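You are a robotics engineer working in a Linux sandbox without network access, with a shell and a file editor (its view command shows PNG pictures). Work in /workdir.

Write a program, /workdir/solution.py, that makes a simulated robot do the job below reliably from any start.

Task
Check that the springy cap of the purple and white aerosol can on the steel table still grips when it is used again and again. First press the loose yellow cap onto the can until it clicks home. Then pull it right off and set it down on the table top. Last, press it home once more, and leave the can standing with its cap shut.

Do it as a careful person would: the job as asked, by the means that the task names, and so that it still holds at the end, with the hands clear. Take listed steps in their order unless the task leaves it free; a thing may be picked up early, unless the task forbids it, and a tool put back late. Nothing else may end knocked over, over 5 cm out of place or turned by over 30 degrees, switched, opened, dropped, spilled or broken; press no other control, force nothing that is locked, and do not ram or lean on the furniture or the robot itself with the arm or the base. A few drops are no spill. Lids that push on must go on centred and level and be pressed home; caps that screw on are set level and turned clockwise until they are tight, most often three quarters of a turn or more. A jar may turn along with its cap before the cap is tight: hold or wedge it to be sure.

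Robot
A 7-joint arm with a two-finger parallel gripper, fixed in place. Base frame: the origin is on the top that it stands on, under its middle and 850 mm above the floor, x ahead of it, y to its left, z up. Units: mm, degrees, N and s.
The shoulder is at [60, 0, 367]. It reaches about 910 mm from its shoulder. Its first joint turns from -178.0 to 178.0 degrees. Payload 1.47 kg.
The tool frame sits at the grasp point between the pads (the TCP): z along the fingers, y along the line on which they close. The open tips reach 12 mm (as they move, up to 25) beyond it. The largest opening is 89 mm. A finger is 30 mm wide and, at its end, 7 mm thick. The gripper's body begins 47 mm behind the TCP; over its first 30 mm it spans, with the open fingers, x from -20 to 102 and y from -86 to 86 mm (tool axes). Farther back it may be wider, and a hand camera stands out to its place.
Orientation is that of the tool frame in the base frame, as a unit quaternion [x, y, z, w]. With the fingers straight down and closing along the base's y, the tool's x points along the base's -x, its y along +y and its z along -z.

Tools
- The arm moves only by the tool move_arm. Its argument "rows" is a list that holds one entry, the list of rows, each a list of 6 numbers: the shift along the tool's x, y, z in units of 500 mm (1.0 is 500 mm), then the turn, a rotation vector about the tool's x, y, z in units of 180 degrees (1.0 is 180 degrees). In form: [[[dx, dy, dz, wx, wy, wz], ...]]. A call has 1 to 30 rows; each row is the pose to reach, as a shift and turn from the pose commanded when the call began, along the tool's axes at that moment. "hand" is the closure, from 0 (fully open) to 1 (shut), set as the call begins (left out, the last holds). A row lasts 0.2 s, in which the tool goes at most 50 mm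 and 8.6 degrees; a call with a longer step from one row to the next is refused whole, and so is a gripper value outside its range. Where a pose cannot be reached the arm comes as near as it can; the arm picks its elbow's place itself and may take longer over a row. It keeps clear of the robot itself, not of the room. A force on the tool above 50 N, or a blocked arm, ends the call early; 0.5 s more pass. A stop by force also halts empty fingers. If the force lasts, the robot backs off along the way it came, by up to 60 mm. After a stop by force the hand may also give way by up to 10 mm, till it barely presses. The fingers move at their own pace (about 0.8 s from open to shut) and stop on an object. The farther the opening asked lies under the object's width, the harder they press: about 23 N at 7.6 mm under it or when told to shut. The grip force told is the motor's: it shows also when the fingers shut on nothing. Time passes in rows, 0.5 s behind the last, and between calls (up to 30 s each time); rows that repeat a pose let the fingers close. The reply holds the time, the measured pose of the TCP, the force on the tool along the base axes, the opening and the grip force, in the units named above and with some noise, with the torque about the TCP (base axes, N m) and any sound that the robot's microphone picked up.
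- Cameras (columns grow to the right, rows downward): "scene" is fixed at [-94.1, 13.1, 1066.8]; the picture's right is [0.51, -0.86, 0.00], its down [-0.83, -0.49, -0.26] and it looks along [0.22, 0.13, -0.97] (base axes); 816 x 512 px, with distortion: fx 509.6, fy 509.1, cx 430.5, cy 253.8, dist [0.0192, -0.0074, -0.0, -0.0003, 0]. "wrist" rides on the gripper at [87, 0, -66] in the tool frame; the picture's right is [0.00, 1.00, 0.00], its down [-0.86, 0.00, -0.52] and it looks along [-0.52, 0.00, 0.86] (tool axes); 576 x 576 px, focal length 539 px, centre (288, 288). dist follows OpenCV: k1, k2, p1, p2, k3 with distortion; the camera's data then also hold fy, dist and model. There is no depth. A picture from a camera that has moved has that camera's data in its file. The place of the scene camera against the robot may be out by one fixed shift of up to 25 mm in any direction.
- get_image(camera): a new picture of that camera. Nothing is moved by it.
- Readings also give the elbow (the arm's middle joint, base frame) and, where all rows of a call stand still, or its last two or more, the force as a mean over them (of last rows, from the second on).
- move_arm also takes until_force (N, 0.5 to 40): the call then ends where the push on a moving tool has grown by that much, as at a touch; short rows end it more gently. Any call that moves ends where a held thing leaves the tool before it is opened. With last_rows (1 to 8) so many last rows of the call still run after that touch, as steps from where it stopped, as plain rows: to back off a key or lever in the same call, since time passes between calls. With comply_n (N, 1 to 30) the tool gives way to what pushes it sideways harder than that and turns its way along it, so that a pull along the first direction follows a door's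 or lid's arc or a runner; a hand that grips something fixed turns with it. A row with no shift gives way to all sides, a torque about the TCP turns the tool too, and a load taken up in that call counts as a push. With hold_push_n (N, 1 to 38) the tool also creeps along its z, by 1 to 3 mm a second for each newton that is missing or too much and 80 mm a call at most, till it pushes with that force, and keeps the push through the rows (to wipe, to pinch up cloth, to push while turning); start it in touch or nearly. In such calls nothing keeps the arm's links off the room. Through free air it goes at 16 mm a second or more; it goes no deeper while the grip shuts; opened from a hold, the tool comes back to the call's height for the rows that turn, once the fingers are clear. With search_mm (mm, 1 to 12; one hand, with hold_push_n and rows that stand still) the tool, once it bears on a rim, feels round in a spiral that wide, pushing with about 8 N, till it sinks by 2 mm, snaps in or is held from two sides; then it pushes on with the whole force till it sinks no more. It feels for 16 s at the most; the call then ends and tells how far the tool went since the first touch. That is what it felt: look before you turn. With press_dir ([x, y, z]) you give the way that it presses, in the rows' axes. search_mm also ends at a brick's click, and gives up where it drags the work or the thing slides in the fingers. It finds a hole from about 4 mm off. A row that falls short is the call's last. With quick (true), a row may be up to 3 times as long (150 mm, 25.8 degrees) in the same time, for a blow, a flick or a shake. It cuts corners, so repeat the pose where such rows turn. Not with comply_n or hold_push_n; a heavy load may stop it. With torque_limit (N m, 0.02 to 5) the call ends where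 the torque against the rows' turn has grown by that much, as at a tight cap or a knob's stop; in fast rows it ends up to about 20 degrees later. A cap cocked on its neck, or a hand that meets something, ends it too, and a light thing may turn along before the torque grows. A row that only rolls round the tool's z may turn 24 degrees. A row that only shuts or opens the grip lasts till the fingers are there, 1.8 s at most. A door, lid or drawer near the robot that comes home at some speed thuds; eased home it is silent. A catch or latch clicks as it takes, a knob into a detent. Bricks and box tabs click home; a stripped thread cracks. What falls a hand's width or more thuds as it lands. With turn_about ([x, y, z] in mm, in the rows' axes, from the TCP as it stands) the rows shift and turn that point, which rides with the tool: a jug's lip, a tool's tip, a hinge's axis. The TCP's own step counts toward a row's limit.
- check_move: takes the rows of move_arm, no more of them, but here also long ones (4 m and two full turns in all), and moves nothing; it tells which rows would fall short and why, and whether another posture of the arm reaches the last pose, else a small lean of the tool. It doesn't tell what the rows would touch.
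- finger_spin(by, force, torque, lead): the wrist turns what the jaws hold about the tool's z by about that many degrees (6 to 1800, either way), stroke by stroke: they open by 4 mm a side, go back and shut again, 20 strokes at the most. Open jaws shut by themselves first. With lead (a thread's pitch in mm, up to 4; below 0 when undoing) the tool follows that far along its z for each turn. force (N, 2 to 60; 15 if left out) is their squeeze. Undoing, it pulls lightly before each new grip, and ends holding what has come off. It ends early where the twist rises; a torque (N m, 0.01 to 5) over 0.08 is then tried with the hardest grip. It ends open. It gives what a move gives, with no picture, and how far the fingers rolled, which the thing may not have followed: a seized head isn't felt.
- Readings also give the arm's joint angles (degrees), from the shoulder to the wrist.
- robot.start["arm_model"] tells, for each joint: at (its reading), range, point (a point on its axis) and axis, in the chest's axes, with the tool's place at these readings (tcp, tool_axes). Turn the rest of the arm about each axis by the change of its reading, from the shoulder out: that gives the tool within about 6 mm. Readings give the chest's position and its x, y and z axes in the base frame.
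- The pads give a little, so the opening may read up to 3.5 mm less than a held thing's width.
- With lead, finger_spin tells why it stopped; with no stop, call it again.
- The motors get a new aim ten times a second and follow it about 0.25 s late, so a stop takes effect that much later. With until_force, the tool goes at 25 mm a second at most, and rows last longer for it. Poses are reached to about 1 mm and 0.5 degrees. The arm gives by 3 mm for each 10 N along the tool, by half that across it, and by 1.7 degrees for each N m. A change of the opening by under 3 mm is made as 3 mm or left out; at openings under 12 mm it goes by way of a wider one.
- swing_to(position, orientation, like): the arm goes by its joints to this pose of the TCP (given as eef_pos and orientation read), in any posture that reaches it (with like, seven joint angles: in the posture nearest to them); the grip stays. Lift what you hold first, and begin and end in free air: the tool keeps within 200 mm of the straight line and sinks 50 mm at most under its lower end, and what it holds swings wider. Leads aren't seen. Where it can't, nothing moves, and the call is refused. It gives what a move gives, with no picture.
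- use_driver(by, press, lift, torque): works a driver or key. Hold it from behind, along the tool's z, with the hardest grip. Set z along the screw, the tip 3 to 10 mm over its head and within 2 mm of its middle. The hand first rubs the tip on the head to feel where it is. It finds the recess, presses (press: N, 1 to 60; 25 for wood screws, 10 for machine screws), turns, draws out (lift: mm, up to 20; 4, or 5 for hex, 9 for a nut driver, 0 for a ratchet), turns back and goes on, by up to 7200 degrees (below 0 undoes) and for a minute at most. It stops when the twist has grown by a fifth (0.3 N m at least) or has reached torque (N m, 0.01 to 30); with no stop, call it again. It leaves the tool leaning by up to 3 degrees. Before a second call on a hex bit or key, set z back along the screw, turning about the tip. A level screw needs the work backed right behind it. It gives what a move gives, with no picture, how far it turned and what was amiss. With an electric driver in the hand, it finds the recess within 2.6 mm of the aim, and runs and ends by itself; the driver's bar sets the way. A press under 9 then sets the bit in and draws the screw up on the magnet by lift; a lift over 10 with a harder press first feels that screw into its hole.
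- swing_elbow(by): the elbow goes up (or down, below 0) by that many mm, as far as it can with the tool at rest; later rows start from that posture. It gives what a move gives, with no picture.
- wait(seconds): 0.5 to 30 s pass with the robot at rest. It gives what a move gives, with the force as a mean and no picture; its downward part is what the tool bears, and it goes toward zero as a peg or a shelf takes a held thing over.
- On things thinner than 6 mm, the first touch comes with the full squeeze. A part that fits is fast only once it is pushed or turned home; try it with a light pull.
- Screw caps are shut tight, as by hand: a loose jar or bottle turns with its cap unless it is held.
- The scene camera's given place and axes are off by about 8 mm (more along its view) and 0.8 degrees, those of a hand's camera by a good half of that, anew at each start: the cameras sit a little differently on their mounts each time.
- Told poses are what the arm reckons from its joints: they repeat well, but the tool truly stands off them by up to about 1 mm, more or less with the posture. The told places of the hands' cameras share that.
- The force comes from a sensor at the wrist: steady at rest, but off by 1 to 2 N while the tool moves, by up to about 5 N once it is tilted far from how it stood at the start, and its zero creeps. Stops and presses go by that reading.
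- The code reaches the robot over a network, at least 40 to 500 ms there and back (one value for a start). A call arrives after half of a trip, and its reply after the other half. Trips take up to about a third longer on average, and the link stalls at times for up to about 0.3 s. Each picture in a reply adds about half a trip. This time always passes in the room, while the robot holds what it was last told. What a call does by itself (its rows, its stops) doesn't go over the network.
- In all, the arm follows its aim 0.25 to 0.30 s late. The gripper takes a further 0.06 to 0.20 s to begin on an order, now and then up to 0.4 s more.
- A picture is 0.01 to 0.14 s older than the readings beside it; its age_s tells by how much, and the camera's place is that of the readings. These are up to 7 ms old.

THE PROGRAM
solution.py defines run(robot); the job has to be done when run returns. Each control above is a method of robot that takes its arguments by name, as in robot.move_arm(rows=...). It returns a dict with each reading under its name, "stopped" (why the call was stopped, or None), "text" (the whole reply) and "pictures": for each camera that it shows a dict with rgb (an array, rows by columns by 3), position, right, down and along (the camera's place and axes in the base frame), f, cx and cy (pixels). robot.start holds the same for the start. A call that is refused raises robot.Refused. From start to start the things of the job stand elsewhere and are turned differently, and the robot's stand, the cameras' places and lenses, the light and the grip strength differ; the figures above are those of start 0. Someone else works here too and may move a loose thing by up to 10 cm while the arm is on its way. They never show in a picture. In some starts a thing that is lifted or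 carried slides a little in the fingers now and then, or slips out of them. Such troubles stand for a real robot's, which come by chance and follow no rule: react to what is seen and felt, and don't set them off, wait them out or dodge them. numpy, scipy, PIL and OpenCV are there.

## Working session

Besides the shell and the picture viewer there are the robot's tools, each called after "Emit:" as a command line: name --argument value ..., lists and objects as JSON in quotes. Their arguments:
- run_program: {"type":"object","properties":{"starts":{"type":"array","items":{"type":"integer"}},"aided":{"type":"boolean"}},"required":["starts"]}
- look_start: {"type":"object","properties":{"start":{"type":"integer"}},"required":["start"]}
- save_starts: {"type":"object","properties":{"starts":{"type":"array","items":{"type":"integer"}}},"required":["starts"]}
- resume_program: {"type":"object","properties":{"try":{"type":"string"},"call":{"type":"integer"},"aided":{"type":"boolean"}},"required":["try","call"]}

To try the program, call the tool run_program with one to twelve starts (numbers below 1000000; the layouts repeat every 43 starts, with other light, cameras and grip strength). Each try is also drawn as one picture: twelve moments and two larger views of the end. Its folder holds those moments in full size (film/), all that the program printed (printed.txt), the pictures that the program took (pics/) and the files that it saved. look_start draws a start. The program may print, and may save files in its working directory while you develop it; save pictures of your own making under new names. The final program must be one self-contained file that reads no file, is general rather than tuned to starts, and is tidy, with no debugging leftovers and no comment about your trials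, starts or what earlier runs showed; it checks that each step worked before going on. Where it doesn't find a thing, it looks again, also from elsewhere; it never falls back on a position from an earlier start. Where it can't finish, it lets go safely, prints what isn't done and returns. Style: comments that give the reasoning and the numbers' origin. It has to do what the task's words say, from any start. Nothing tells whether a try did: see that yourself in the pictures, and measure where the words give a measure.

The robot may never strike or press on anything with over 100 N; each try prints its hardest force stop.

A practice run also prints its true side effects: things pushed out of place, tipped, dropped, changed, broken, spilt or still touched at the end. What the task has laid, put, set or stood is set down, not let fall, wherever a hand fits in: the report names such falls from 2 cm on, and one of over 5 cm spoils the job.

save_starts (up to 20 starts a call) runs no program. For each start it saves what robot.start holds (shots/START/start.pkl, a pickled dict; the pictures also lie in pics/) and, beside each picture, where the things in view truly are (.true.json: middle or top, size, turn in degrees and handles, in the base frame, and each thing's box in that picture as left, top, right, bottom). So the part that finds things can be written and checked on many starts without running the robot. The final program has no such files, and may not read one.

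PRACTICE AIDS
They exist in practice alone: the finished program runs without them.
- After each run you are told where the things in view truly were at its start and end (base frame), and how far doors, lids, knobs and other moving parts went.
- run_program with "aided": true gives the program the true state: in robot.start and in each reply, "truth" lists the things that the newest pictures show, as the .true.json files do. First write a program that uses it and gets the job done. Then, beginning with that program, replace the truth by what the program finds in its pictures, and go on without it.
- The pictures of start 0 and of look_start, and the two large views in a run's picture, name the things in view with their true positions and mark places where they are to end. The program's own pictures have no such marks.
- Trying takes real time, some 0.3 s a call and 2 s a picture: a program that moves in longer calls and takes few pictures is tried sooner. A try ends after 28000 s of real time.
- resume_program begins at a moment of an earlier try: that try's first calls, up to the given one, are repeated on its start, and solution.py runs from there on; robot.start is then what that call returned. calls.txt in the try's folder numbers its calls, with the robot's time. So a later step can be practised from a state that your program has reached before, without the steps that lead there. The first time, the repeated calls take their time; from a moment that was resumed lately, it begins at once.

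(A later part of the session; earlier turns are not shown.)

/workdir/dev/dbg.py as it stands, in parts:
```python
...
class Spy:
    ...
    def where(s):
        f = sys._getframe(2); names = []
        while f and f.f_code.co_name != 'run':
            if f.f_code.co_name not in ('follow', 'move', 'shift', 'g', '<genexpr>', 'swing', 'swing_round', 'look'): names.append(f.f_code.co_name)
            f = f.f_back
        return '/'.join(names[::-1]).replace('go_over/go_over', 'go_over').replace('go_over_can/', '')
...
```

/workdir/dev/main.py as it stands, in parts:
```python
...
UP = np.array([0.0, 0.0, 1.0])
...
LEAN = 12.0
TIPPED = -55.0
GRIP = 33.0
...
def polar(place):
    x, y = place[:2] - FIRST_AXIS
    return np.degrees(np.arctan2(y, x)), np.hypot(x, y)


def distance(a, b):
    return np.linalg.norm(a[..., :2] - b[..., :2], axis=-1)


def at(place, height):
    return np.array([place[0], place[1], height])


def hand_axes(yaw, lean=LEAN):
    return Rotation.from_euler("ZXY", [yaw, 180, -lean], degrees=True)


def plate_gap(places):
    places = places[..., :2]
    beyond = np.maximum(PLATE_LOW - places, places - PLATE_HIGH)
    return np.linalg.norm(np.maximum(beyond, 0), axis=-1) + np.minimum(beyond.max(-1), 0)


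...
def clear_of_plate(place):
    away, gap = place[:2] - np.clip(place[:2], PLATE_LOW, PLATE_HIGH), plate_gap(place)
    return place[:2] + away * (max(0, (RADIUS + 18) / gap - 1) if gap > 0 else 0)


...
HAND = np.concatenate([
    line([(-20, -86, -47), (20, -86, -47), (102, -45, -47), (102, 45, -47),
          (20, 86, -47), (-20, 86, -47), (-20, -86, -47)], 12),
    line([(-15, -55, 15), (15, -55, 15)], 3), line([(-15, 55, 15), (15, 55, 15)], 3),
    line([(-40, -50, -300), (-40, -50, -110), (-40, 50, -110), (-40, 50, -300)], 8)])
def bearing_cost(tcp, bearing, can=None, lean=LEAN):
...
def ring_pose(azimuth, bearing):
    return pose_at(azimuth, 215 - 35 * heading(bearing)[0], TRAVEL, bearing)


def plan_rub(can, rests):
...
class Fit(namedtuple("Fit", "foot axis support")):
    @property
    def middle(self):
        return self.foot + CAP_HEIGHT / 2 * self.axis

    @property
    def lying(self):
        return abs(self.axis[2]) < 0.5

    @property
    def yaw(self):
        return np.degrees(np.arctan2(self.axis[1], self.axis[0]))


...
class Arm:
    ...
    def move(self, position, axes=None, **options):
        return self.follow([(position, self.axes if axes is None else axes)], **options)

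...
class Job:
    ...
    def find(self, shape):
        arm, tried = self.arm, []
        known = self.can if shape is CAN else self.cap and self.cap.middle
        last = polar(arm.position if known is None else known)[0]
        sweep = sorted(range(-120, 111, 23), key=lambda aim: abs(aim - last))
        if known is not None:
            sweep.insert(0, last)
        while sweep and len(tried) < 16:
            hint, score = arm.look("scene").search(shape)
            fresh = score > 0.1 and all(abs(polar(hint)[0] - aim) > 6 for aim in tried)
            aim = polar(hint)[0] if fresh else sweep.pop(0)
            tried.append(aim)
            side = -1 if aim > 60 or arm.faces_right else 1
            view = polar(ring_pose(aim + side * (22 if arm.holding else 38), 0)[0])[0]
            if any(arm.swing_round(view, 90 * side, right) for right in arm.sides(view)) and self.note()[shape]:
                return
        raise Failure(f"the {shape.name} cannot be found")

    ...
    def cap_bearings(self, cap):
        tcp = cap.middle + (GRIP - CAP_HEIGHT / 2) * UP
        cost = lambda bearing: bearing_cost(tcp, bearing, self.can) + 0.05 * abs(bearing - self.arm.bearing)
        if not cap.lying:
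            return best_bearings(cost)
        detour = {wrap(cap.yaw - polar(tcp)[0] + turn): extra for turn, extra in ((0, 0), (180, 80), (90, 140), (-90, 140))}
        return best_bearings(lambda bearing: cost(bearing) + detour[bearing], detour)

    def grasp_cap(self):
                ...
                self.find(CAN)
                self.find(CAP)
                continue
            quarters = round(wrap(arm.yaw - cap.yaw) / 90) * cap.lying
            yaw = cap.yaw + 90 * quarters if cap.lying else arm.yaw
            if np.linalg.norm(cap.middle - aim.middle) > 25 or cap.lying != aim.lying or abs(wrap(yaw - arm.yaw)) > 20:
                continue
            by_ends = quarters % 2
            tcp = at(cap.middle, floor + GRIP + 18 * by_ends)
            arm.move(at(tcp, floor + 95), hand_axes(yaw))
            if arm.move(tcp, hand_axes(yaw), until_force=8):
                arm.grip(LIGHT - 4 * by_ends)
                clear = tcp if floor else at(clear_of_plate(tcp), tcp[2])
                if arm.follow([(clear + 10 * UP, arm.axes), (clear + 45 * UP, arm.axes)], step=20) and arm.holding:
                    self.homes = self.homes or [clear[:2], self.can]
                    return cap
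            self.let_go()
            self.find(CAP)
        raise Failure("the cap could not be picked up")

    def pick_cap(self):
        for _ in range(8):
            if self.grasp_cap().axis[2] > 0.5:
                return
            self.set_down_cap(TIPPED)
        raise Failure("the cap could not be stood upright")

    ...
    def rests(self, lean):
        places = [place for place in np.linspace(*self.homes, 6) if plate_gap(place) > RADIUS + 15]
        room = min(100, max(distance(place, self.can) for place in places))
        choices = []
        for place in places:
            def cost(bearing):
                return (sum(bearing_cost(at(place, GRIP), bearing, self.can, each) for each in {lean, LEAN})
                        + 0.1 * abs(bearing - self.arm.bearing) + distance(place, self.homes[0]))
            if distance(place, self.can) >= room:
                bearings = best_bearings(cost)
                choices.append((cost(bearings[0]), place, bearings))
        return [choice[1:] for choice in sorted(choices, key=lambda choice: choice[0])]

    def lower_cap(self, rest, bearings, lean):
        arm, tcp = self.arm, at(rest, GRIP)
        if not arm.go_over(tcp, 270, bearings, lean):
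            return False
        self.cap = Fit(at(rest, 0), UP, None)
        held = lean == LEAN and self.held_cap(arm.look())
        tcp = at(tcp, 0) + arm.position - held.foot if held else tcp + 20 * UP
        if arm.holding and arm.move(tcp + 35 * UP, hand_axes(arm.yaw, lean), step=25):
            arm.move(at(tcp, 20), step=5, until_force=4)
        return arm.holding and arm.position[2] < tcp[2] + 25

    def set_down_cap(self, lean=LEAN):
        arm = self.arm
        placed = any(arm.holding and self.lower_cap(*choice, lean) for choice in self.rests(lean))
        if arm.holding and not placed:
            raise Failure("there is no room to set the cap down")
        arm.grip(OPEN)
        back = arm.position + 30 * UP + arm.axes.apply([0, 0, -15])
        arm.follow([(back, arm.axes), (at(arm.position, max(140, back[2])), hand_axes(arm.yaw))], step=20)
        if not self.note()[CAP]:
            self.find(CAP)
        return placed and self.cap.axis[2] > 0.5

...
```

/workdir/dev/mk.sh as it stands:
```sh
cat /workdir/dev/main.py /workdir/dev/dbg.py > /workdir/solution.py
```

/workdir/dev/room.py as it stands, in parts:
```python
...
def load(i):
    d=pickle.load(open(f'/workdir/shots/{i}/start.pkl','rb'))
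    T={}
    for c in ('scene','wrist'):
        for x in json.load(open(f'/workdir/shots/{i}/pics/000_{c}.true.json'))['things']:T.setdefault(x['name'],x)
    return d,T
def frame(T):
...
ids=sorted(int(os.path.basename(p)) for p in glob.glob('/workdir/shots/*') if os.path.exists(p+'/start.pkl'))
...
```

```bash
cd /workdir/dev; python3 - <<'E'
s=open('main.py').read()
def rep(a,b,n=1):
    global s
    assert s.count(a)==n,(s.count(a),a)
    s=s.replace(a,b)
rep("view = polar(ring_pose(aim + side * (22 if arm.holding else 38), 0)[0])[0]","view = aim + side * (22 if arm.holding else 38)")
rep("[clear[:2], self.can]","[clear[:2], clear_of_plate(self.can)]")
open('main.py','w').write(s)
s=open('dbg.py').read()
rep("'swing_round', 'look')","'swing_round', 'look', 'command')")
open('dbg.py','w').write(s)
E
cat > t12.py <<'E'
# rest choices per layout, with the hand's clearance from the room's fixtures
from room import load,frame,ids
from main import *
import time
np.set_printoptions(precision=0,suppress=True,linewidth=200)
class A: bearing=0
def boxgap(P,lo,hi):
    b=np.maximum(np.array(lo)-P,P-np.array(hi));return (np.linalg.norm(np.maximum(b,0),axis=1)+np.minimum(b.max(1),0)).min()
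for i in ids[:42]:
    d,T=load(i);o,R,a=frame(T);can=np.array(T['aerosol can']['centre'][:2])
    J=Job.__new__(Job);J.arm=A;J.homes=[clear_of_plate(o),clear_of_plate(can)];via,spot,n=plan_rub(can,J.homes);out=[];t=time.time()
    for c,lean in((spot,LEAN),(can,TIPPED),(spot,TIPPED)):
        J.can=c;rest,bs=J.rests(lean)[0];tcp=at(rest,GRIP);b=bs[0]
        H=np.vstack([hand_axes(polar(tcp)[0]+b,l).apply(HAND)+tcp for l in {lean,LEAN}]);Q=np.c_[(H[:,:2]-o)@R,H[:,2]]
        out.append('d%3.0f b%4d n%d c%4.0f pl%3.0f can%4.0f tow%4.0f br%4.0f wall%4.0f'%(distance(rest,o),b,len(bs),sum(bearing_cost(tcp,b,c,l) for l in{lean,LEAN}),plate_gap(H[H[:,2]<105]).min(),(distance(H[H[:,2]<260],c)-33).min(),boxgap(Q,(-100,140,73),(87,220,453)),boxgap(Q,(4,104,0),(95,136,30)),220-Q[:,1].max()))
    print('%2d'%i,' | '.join(out),'%.1f'%(time.time()-t))
E
python3 t12.py
```

```text
 0 d  0 b   0 n3 c  61 pl 38 can  48 tow  35 br  38 wall 111 | d  0 b-120 n4 c 955 pl-35 can  24 tow  49 br  41 wall 129 | d  0 b-120 n4 c 955 pl-35 can  -2 tow  49 br  41 wall 129 0.0
 1 d  0 b  70 n4 c  26 pl 71 can 167 tow  51 br  49 wall 131 | d  0 b -65 n4 c  50 pl 45 can 130 tow  39 br  28 wall 116 | d  0 b -65 n4 c  50 pl 45 can 116 tow  39 br  28 wall 116 0.1
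 2 d  0 b   0 n4 c  98 pl 69 can  75 tow  31 br  35 wall 107 | d  0 b-110 n4 c 472 pl  2 can   6 tow  49 br  38 wall 129 | d  0 b-110 n4 c 472 pl  2 can   7 tow  49 br  38 wall 129 0.1
 3 d  0 b   0 n3 c  69 pl 43 can  78 tow  28 br  32 wall 103 | d112 b  55 n3 c 189 pl 21 can  35 tow   1 br   7 wall  66 | d168 b  50 n4 c 206 pl 71 can  34 tow  14 br  28 wall  20 0.2
 4 d  0 b  70 n4 c  26 pl 71 can 101 tow  51 br  49 wall 131 | d  0 b -65 n4 c  50 pl 45 can  70 tow  39 br  28 wall 116 | d  0 b -65 n3 c  50 pl 45 can  45 tow  39 br  28 wall 116 0.1
 5 d  0 b -70 n4 c  24 pl 75 can 119 tow  35 br  28 wall 111 | d  0 b  80 n3 c  82 pl 52 can  27 tow  49 br  16 wall 105 | d  0 b  70 n3 c  48 pl 55 can  44 tow  52 br  20 wall 130 0.1
 6 d  0 b   0 n3 c  61 pl 38 can  48 tow  35 br  38 wall 111 | d  0 b-120 n4 c 954 pl-34 can  59 tow  49 br  41 wall 129 | d210 b -60 n1 c 380 pl -2 can  -1 tow  11 br  15 wall   1 0.1
 7 d  0 b   0 n4 c  98 pl 69 can 106 tow  31 br  35 wall 107 | d  0 b-110 n4 c 472 pl  2 can  48 tow  49 br  38 wall 129 | d  0 b-110 n4 c 472 pl  2 can  39 tow  49 br  38 wall 129 0.1
 8 d  0 b  70 n4 c  64 pl 65 can  42 tow  50 br  48 wall 130 | d  0 b  65 n2 c 276 pl 54 can   5 tow  49 br  39 wall 129 | d  0 b -75 n4 c 229 pl 52 can  13 tow  49 br  34 wall 129 0.1
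 9 d  0 b   0 n3 c  69 pl 43 can 102 tow  28 br  32 wall 103 | d156 b  70 n1 c 311 pl 36 can   0 tow  16 br  28 wall  86 | d208 b  60 n4 c 149 pl 85 can  25 tow  33 br  28 wall  56 0.1
10 d  0 b   0 n4 c  75 pl126 can  68 tow  29 br  28 wall 105 | d  0 b -40 n4 c 579 pl  4 can  -9 tow  28 br  28 wall 103 | d  0 b -50 n3 c 372 pl 23 can   2 tow  32 br  28 wall 108 0.0
11 d  0 b   0 n3 c  69 pl 43 can  38 tow  28 br  32 wall 103 | d  0 b  35 n4 c 778 pl-21 can -11 tow  49 br  46 wall 129 | d  0 b  30 n4 c 824 pl-27 can -25 tow  50 br  44 wall 128 0.0
12 d  0 b   0 n4 c   0 pl 41 can 125 tow  27 br  32 wall 103 | d 45 b  70 n2 c 102 pl 33 can  31 tow  26 br  14 wall 106 | d 91 b -70 n3 c  26 pl 31 can  51 tow  -3 br  -5 wall  76 0.2
13 d  0 b   0 n4 c  13 pl125 can 150 tow  34 br  28 wall 110 | d  0 b -70 n3 c  43 pl 42 can 136 tow  49 br  37 wall 129 | d  0 b -70 n4 c  43 pl 42 can 116 tow  49 br  37 wall 129 0.1
14 d  0 b   0 n4 c  13 pl125 can 131 tow  34 br  28 wall 110 | d  0 b -70 n3 c  43 pl 42 can  79 tow  49 br  37 wall 129 | d  0 b -70 n3 c  43 pl 42 can 101 tow  49 br  37 wall 129 0.1
15 d  0 b   0 n4 c  39 pl 86 can  61 tow  26 br  28 wall 102 | d  0 b -65 n4 c 374 pl  5 can   4 tow  33 br  28 wall 110 | d  0 b  85 n4 c 288 pl 15 can  13 tow  48 br  15 wall  96 0.1
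16 d  0 b -70 n4 c  10 pl 65 can  77 tow  45 br  29 wall 123 | d  0 b -75 n3 c  49 pl 25 can  88 tow  50 br  31 wall 129 | d  0 b -75 n3 c  49 pl 25 can  77 tow  50 br  31 wall 129 0.1
17 d  0 b   0 n3 c  69 pl 43 can  62 tow  28 br  32 wall 103 | d 43 b -65 n1 c 518 pl-17 can  21 tow  18 br  28 wall  90 | d172 b  75 n4 c 229 pl 63 can  21 tow  11 br  28 wall  51 0.2
18 d  0 b   0 n4 c  13 pl125 can 150 tow  34 br  28 wall 110 | d  0 b -70 n3 c  43 pl 42 can 157 tow  49 br  37 wall 129 | d  0 b -70 n4 c  43 pl 42 can 116 tow  49 br  37 wall 129 0.1
19 d  0 b   0 n3 c  69 pl 43 can  38 tow  28 br  32 wall 103 | d  0 b  35 n4 c 778 pl-21 can -15 tow  49 br  46 wall 129 | d  0 b  30 n4 c 824 pl-27 can -25 tow  50 br  44 wall 128 0.0
20 d  0 b   0 n3 c  69 pl 43 can  85 tow  28 br  32 wall 103 | d119 b  55 n3 c 160 pl 27 can  45 tow   3 br  11 wall  62 | d119 b -75 n3 c 178 pl 29 can  27 tow  -7 br -12 wall  62 0.2
21 d  0 b  70 n4 c  24 pl 30 can  71 tow  49 br  44 wall 126 | d  0 b  65 n3 c 339 pl -3 can -11 tow  43 br  42 wall 120 | d  0 b -85 n3 c 250 pl  7 can  15 tow  52 br  48 wall 130 0.1
22 d  0 b   0 n4 c   0 pl 41 can 124 tow  27 br  32 wall 103 | d 41 b  85 n3 c 359 pl 12 can  17 tow  40 br  14 wall 100 | d  0 b  85 n1 c 349 pl  3 can  59 tow  39 br  14 wall  59 0.2
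23 d  0 b  70 n4 c  23 pl 29 can 110 tow  49 br  44 wall 126 | d  0 b -85 n4 c 255 pl  6 can  25 tow  52 br  48 wall 130 | d  0 b -85 n4 c 255 pl  6 can  51 tow  52 br  48 wall 130 0.1
24 d  0 b  70 n4 c  23 pl 29 can  78 tow  49 br  44 wall 126 | d  0 b -85 n4 c 255 pl  6 can  17 tow  52 br  48 wall 130 | d  0 b -85 n4 c 255 pl  6 can  22 tow  52 br  48 wall 130 0.1
25 d  0 b -70 n4 c  24 pl 75 can 108 tow  35 br  28 wall 111 | d  0 b -90 n4 c 113 pl 34 can  39 tow  50 br  33 wall 130 | d  0 b  70 n3 c  48 pl 55 can  43 tow  52 br  20 wall 130 0.1
26 d 18 b   0 n4 c  63 pl 36 can  57 tow  16 br  28 wall  84 | d 18 b -65 n1 c 453 pl-17 can  29 tow  20 br  28 wall  94 | d117 b  80 n4 c 212 pl 52 can  24 tow  -3 br  -6 wall  57 0.2
27 d 18 b   0 n4 c  63 pl 36 can  57 tow  16 br  28 wall  84 | d 58 b -70 n2 c 268 pl  7 can  28 tow   4 br   4 wall  78 | d100 b -80 n4 c 213 pl 40 can  24 tow -10 br  -9 wall  54 0.2
28 d  0 b   0 n4 c  98 pl 69 can 114 tow  31 br  35 wall 107 | d  0 b  55 n4 c 435 pl -6 can  -2 tow  52 br  20 wall 131 | d  0 b  55 n4 c 435 pl -6 can  -5 tow  52 br  20 wall 131 0.1
29 d  0 b   0 n4 c  13 pl125 can 131 tow  34 br  28 wall 110 | d  0 b -70 n3 c  43 pl 42 can 102 tow  49 br  37 wall 129 | d  0 b -70 n3 c  43 pl 42 can 101 tow  49 br  37 wall 129 0.1
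30 d  0 b   0 n4 c   0 pl 41 can 124 tow  27 br  32 wall 103 | d102 b  70 n2 c  99 pl 39 can  22 tow   7 br   6 wall  86 | d102 b -70 n2 c  74 pl 31 can  29 tow   6 br   5 wall  86 0.2
31 d  0 b   0 n4 c  98 pl 69 can  67 tow  31 br  35 wall 107 | d  0 b  50 n4 c 416 pl -4 can   4 tow  53 br  23 wall 133 | d  0 b  50 n4 c 464 pl -4 can -10 tow  53 br  23 wall 133 0.1
32 d  0 b -70 n4 c  26 pl 42 can  52 tow  45 br  28 wall 122 | d  0 b -65 n3 c  51 pl 44 can  58 tow  40 br  28 wall 117 | d  0 b -65 n4 c  51 pl 44 can  52 tow  40 br  28 wall 117 0.1
33 d  0 b   0 n3 c  69 pl 43 can  70 tow  28 br  32 wall 103 | d 45 b -65 n1 c 494 pl-15 can  30 tow  18 br  28 wall  90 | d182 b  70 n4 c 181 pl 70 can  27 tow  14 br  28 wall  51 0.2
34 d  0 b  70 n4 c  26 pl 71 can  84 tow  51 br  49 wall 131 | d  0 b -65 n3 c  51 pl 45 can  25 tow  39 br  28 wall 116 | d  0 b -70 n2 c  52 pl 43 can  25 tow  44 br  28 wall 122 0.1
35 d  0 b -70 n4 c  42 pl 81 can 111 tow  35 br  28 wall 111 | d  0 b -65 n4 c  69 pl 77 can 122 tow  32 br  28 wall 108 | d  0 b -65 n4 c  69 pl 77 can 112 tow  32 br  28 wall 108 0.1
36 d  0 b   0 n4 c  13 pl125 can 131 tow  34 br  28 wall 110 | d  0 b -70 n3 c  43 pl 42 can 120 tow  49 br  37 wall 129 | d  0 b -70 n3 c  43 pl 42 can 101 tow  49 br  37 wall 129 0.1
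37 d  0 b -70 n4 c  10 pl 65 can  66 tow  45 br  29 wall 123 | d  0 b  90 n3 c 342 pl 53 can  -1 tow  49 br  16 wall 112 | d  0 b -75 n3 c  49 pl 25 can  66 tow  50 br  31 wall 129 0.1
38 d  0 b  70 n4 c  24 pl 30 can 110 tow  49 br  44 wall 126 | d  0 b -85 n4 c 250 pl  7 can  34 tow  52 br  48 wall 130 | d  0 b -85 n4 c 250 pl  7 can  52 tow  52 br  48 wall 130 0.1
40 d  0 b   0 n4 c   0 pl 41 can 124 tow  27 br  32 wall 103 | d 44 b  65 n2 c 161 pl 24 can  26 tow  28 br  14 wall 108 | d 88 b -70 n3 c  67 pl 24 can  43 tow   4 br   4 wall  84 0.2
41 d  0 b-180 n4 c  37 pl 38 can  38 tow 104 br  70 wall 184 | d  0 b -60 n4 c 134 pl 56 can  45 tow  32 br  28 wall 109 | d 33 b -65 n3 c  86 pl 34 can  30 tow  57 br  34 wall 135 0.1
42 d  0 b   0 n4 c   0 pl 56 can  28 tow  27 br  28 wall 102 | d  0 b  75 n3 c 393 pl -0 can  -8 tow  53 br  21 wall 132 | d  0 b -75 n2 c 374 pl  7 can   1 tow  46 br  29 wall 123 0.1
```

```bash
cd /workdir/dev; python3 - <<'E'
s=open('main.py').read()
def rep(a,b,n=1):
    global s
    assert s.count(a)==n,(s.count(a),a)
    s=s.replace(a,b)
rep("TIPPED = -55.0","TIP_FROM, TIP_TO = 30.0, -38.0")
rep("self.set_down_cap(TIPPED)","self.set_down_cap(TIP_TO)")
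rep('''    @property
    def yaw(self):
        return np.degrees(np.arctan2(self.axis[1], self.axis[0]))
''','''    @property
    def upright(self):
        return self.axis[2] > 0.5

    @property
    def yaw(self):
        return np.degrees(np.arctan2(self.axis[1], self.axis[0]))
''')
rep("self.grasp_cap().axis[2] > 0.5","self.grasp_cap().upright")
rep("self.cap.axis[2] > 0.5","self.cap.upright")
rep("cost = lambda bearing: bearing_cost(tcp, bearing, self.can) + 0.05","lean = LEAN if cap.upright else TIP_FROM\n        cost = lambda bearing: bearing_cost(tcp, bearing, self.can, lean) + 0.05")
rep('''            tcp = at(cap.middle, floor + GRIP + 18 * by_ends)
            arm.move(at(tcp, floor + 95), hand_axes(yaw))
            if arm.move(tcp, hand_axes(yaw), until_force=8):''','''            tcp = at(cap.middle, floor + GRIP + 18 * by_ends)
            axes = hand_axes(yaw, LEAN if cap.upright else TIP_FROM)
            arm.move(at(tcp, floor + 95 if cap.upright else hover), axes)
            if arm.move(tcp, axes, until_force=8):''')
rep("for each in {lean, LEAN})","for each in leans)")
rep("        choices = []\n","        leans, choices = [LEAN] if lean == LEAN else [TIP_FROM, TIP_TO], []\n")
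open('main.py','w').write(s)
s=open('t12.py').read()
s=s.replace('TIPPED','TIP_TO').replace('{lean,LEAN}','([LEAN] if lean==LEAN else [TIP_FROM,TIP_TO])').replace('((spot,LEAN),','(')
open('t12.py','w').write(s)
E
python3 t12.py
```

```text
 0 d  0 b -65 n4 c 959 pl-40 can  38 tow  15 br  -7 wall  95 | d  0 b -65 n4 c 959 pl-40 can  14 tow  15 br  -7 wall  95 0.0
 1 d  0 b -75 n4 c  47 pl 40 can 122 tow  41 br  10 wall 121 | d  0 b -75 n4 c  47 pl 40 can 111 tow  41 br  10 wall 121 0.1
 2 d  0 b -50 n4 c 433 pl -5 can  30 tow  17 br  -7 wall  97 | d  0 b -50 n4 c 433 pl -5 can  31 tow  17 br  -7 wall  97 0.1
 3 d112 b  55 n4 c 203 pl 22 can  38 tow -19 br   1 wall  61 | d112 b -75 n2 c 227 pl 25 can  18 tow  -7 br -12 wall  61 0.1
 4 d  0 b -75 n3 c  47 pl 40 can  58 tow  41 br  10 wall 121 | d  0 b -75 n4 c  47 pl 40 can  41 tow  41 br  10 wall 121 0.1
 5 d  0 b -75 n4 c  41 pl 41 can 105 tow  28 br  -2 wall 108 | d  0 b -75 n4 c  41 pl 41 can 115 tow  28 br  -2 wall 108 0.1
 6 d  0 b -65 n4 c 958 pl-40 can  64 tow  15 br  -7 wall  95 | d210 b -65 n1 c 390 pl 17 can  -2 tow  14 br  32 wall  -0 0.1
 7 d  0 b -50 n4 c 433 pl -5 can  79 tow  17 br  -7 wall  97 | d  0 b  60 n4 c 400 pl -4 can   1 tow  50 br  30 wall 128 0.1
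 8 d  0 b  65 n3 c 266 pl 56 can   7 tow  47 br  40 wall 126 | d  0 b  65 n4 c 219 pl 56 can  13 tow  47 br  40 wall 126 0.1
 9 d104 b -80 n1 c 388 pl  3 can  11 tow  23 br  17 wall  96 | d208 b -55 n4 c 159 pl 62 can  28 tow  45 br  40 wall  67 0.1
10 d  0 b -40 n3 c 583 pl 40 can  -8 tow  16 br  -7 wall  96 | d  0 b -55 n4 c 364 pl 47 can   0 tow  25 br  -5 wall 105 0.0
11 d  0 b  40 n2 c 745 pl-21 can  -8 tow  46 br  38 wall 125 | d  0 b  40 n3 c 755 pl-21 can -22 tow  46 br  38 wall 125 0.0
12 d 45 b -85 n2 c  41 pl 24 can  31 tow  20 br   6 wall  98 | d 45 b  85 n2 c  30 pl 27 can  40 tow  22 br  19 wall  95 0.1
13 d  0 b -80 n4 c  28 pl 51 can 129 tow  49 br  29 wall 128 | d  0 b -80 n4 c  28 pl 51 can 111 tow  49 br  29 wall 128 0.1
14 d  0 b -80 n3 c  28 pl 51 can  68 tow  49 br  29 wall 128 | d  0 b -80 n4 c  28 pl 51 can  95 tow  49 br  29 wall 128 0.1
15 d  0 b  95 n4 c 381 pl 10 can   5 tow  38 br  29 wall  79 | d  0 b  85 n3 c 235 pl 15 can  16 tow  47 br  29 wall 111 0.1
16 d  0 b -80 n3 c  29 pl 46 can  81 tow  46 br  17 wall 125 | d  0 b  80 n4 c  29 pl 55 can  35 tow  53 br  32 wall 132 0.1
17 d 43 b -65 n1 c 514 pl-12 can  19 tow   2 br  -7 wall  82 | d172 b  70 n4 c 231 pl 58 can  19 tow -22 br  -7 wall  47 0.1
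18 d  0 b -80 n4 c  28 pl 51 can 147 tow  49 br  29 wall 128 | d  0 b -80 n4 c  28 pl 51 can 111 tow  49 br  29 wall 128 0.1
19 d  0 b  35 n4 c 755 pl-21 can -14 tow  46 br  34 wall 125 | d  0 b  40 n3 c 755 pl-21 can -22 tow  46 br  38 wall 125 0.0
20 d119 b  55 n4 c 174 pl 28 can  48 tow -24 br  -0 wall  56 | d119 b  55 n4 c 174 pl 28 can  26 tow -24 br  -0 wall  56 0.1
21 d  0 b  70 n1 c 286 pl -2 can   2 tow  39 br  30 wall 119 | d  0 b  80 n3 c 232 pl  3 can   7 tow  46 br  37 wall 125 0.1
22 d  0 b -85 n1 c 304 pl -5 can  54 tow  32 br   2 wall 112 | d 41 b  90 n2 c 237 pl  8 can  34 tow  38 br  28 wall  95 0.1
23 d  0 b -70 n4 c 243 pl  4 can  39 tow  49 br  29 wall 128 | d  0 b  80 n4 c 234 pl  3 can  23 tow  46 br  37 wall 125 0.1
24 d  0 b -75 n4 c 255 pl  5 can  18 tow  52 br  33 wall 131 | d  0 b  80 n4 c 234 pl  3 can   9 tow  46 br  37 wall 125 0.1
25 d  0 b -75 n3 c  41 pl 41 can  54 tow  28 br  -2 wall 108 | d  0 b -75 n4 c  41 pl 41 can 104 tow  28 br  -2 wall 108 0.1
26 d 18 b -65 n1 c 486 pl-17 can  27 tow   6 br  -7 wall  86 | d117 b  80 n4 c 194 pl 48 can  23 tow  -2 br  -3 wall  55 0.1
27 d 58 b -75 n1 c 253 pl 13 can  22 tow   5 br   0 wall  77 | d100 b -80 n4 c 195 pl 37 can  24 tow -13 br  -9 wall  51 0.1
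28 d  0 b  55 n4 c 391 pl -3 can   5 tow  52 br  32 wall 131 | d  0 b  60 n4 c 400 pl -4 can   7 tow  50 br  30 wall 128 0.1
29 d  0 b -80 n3 c  28 pl 51 can  91 tow  49 br  29 wall 128 | d  0 b -80 n4 c  28 pl 51 can  95 tow  49 br  29 wall 128 0.1
30 d 51 b -85 n3 c 106 pl 18 can  59 tow  25 br  12 wall 104 | d 51 b  85 n2 c  73 pl 23 can  27 tow  28 br  25 wall 106 0.1
31 d  0 b -50 n4 c 433 pl -5 can  53 tow  17 br  -7 wall  97 | d  0 b -50 n4 c 435 pl -5 can  25 tow  17 br  -7 wall  97 0.1
32 d  0 b -75 n3 c  46 pl 39 can  52 tow  41 br  11 wall 121 | d  0 b -75 n4 c  46 pl 39 can  48 tow  41 br  11 wall 121 0.1
33 d 45 b -65 n1 c 491 pl-11 can  28 tow   2 br  -4 wall  82 | d182 b  70 n4 c 190 pl 66 can  27 tow  -9 br  -7 wall  46 0.1
34 d  0 b -75 n3 c  88 pl 40 can  20 tow  41 br  10 wall 121 | d  0 b -75 n3 c  85 pl 40 can  20 tow  41 br  10 wall 121 0.1
35 d  0 b  70 n4 c  80 pl 65 can  25 tow  52 br  31 wall 131 | d  0 b  70 n4 c  80 pl 65 can  41 tow  52 br  31 wall 131 0.1
36 d  0 b -80 n3 c  28 pl 51 can 106 tow  49 br  29 wall 128 | d  0 b -80 n4 c  28 pl 51 can  95 tow  49 br  29 wall 128 0.1
37 d  0 b  95 n1 c 286 pl 49 can  -2 tow  47 br  29 wall 106 | d  0 b  80 n4 c  29 pl 55 can  34 tow  53 br  32 wall 132 0.1
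38 d  0 b -70 n4 c 237 pl  4 can  46 tow  49 br  29 wall 128 | d  0 b  80 n4 c 232 pl  3 can  24 tow  46 br  37 wall 125 0.1
40 d 44 b -85 n3 c  83 pl 19 can  30 tow  24 br   7 wall 102 | d 44 b  85 n2 c  54 pl 23 can  35 tow  27 br  23 wall 100 0.1
41 d  0 b -70 n4 c 145 pl 56 can  39 tow  30 br  -0 wall 110 | d 33 b -70 n4 c  96 pl 36 can  27 tow  54 br  23 wall 133 0.1
42 d  0 b  80 n2 c 271 pl  1 can   5 tow  51 br  31 wall 129 | d  0 b -85 n4 c 371 pl  2 can -10 tow  46 br  17 wall 125 0.1
```

```bash
cd /workdir/dev; python3 - <<'E'
s=open('main.py').read()
def rep(a,b,n=1):
    global s
    assert s.count(a)==n,(s.count(a),a)
    s=s.replace(a,b)
rep("TIP_FROM, TIP_TO = 30.0, -38.0","TIPPED = -55.0")
rep("self.set_down_cap(TIP_TO)","self.set_down_cap(TIPPED)")
rep("lean = LEAN if cap.upright else TIP_FROM\n        cost = lambda bearing: bearing_cost(tcp, bearing, self.can, lean) + 0.05","cost = lambda bearing: bearing_cost(tcp, bearing, self.can) + 0.05")
rep('''            axes = hand_axes(yaw, LEAN if cap.upright else TIP_FROM)
            arm.move(at(tcp, floor + 95 if cap.upright else hover), axes)
            if arm.move(tcp, axes, until_force=8):''','''            arm.move(at(tcp, floor + 95), hand_axes(yaw))
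            if arm.move(tcp, hand_axes(yaw), until_force=8):''')
rep("for each in leans)","for each in {lean, LEAN})")
rep("        leans, choices = [LEAN] if lean == LEAN else [TIP_FROM, TIP_TO], []\n","        choices = []\n")
rep("arm.move(tcp + 35 * UP, hand_axes(arm.yaw, lean), step=25):","arm.move(tcp + 35 * UP, hand_axes(arm.yaw, lean), step=25, until_force=10):")
open('main.py','w').write(s)
E
sh mk.sh
```

```text
(no output)
```

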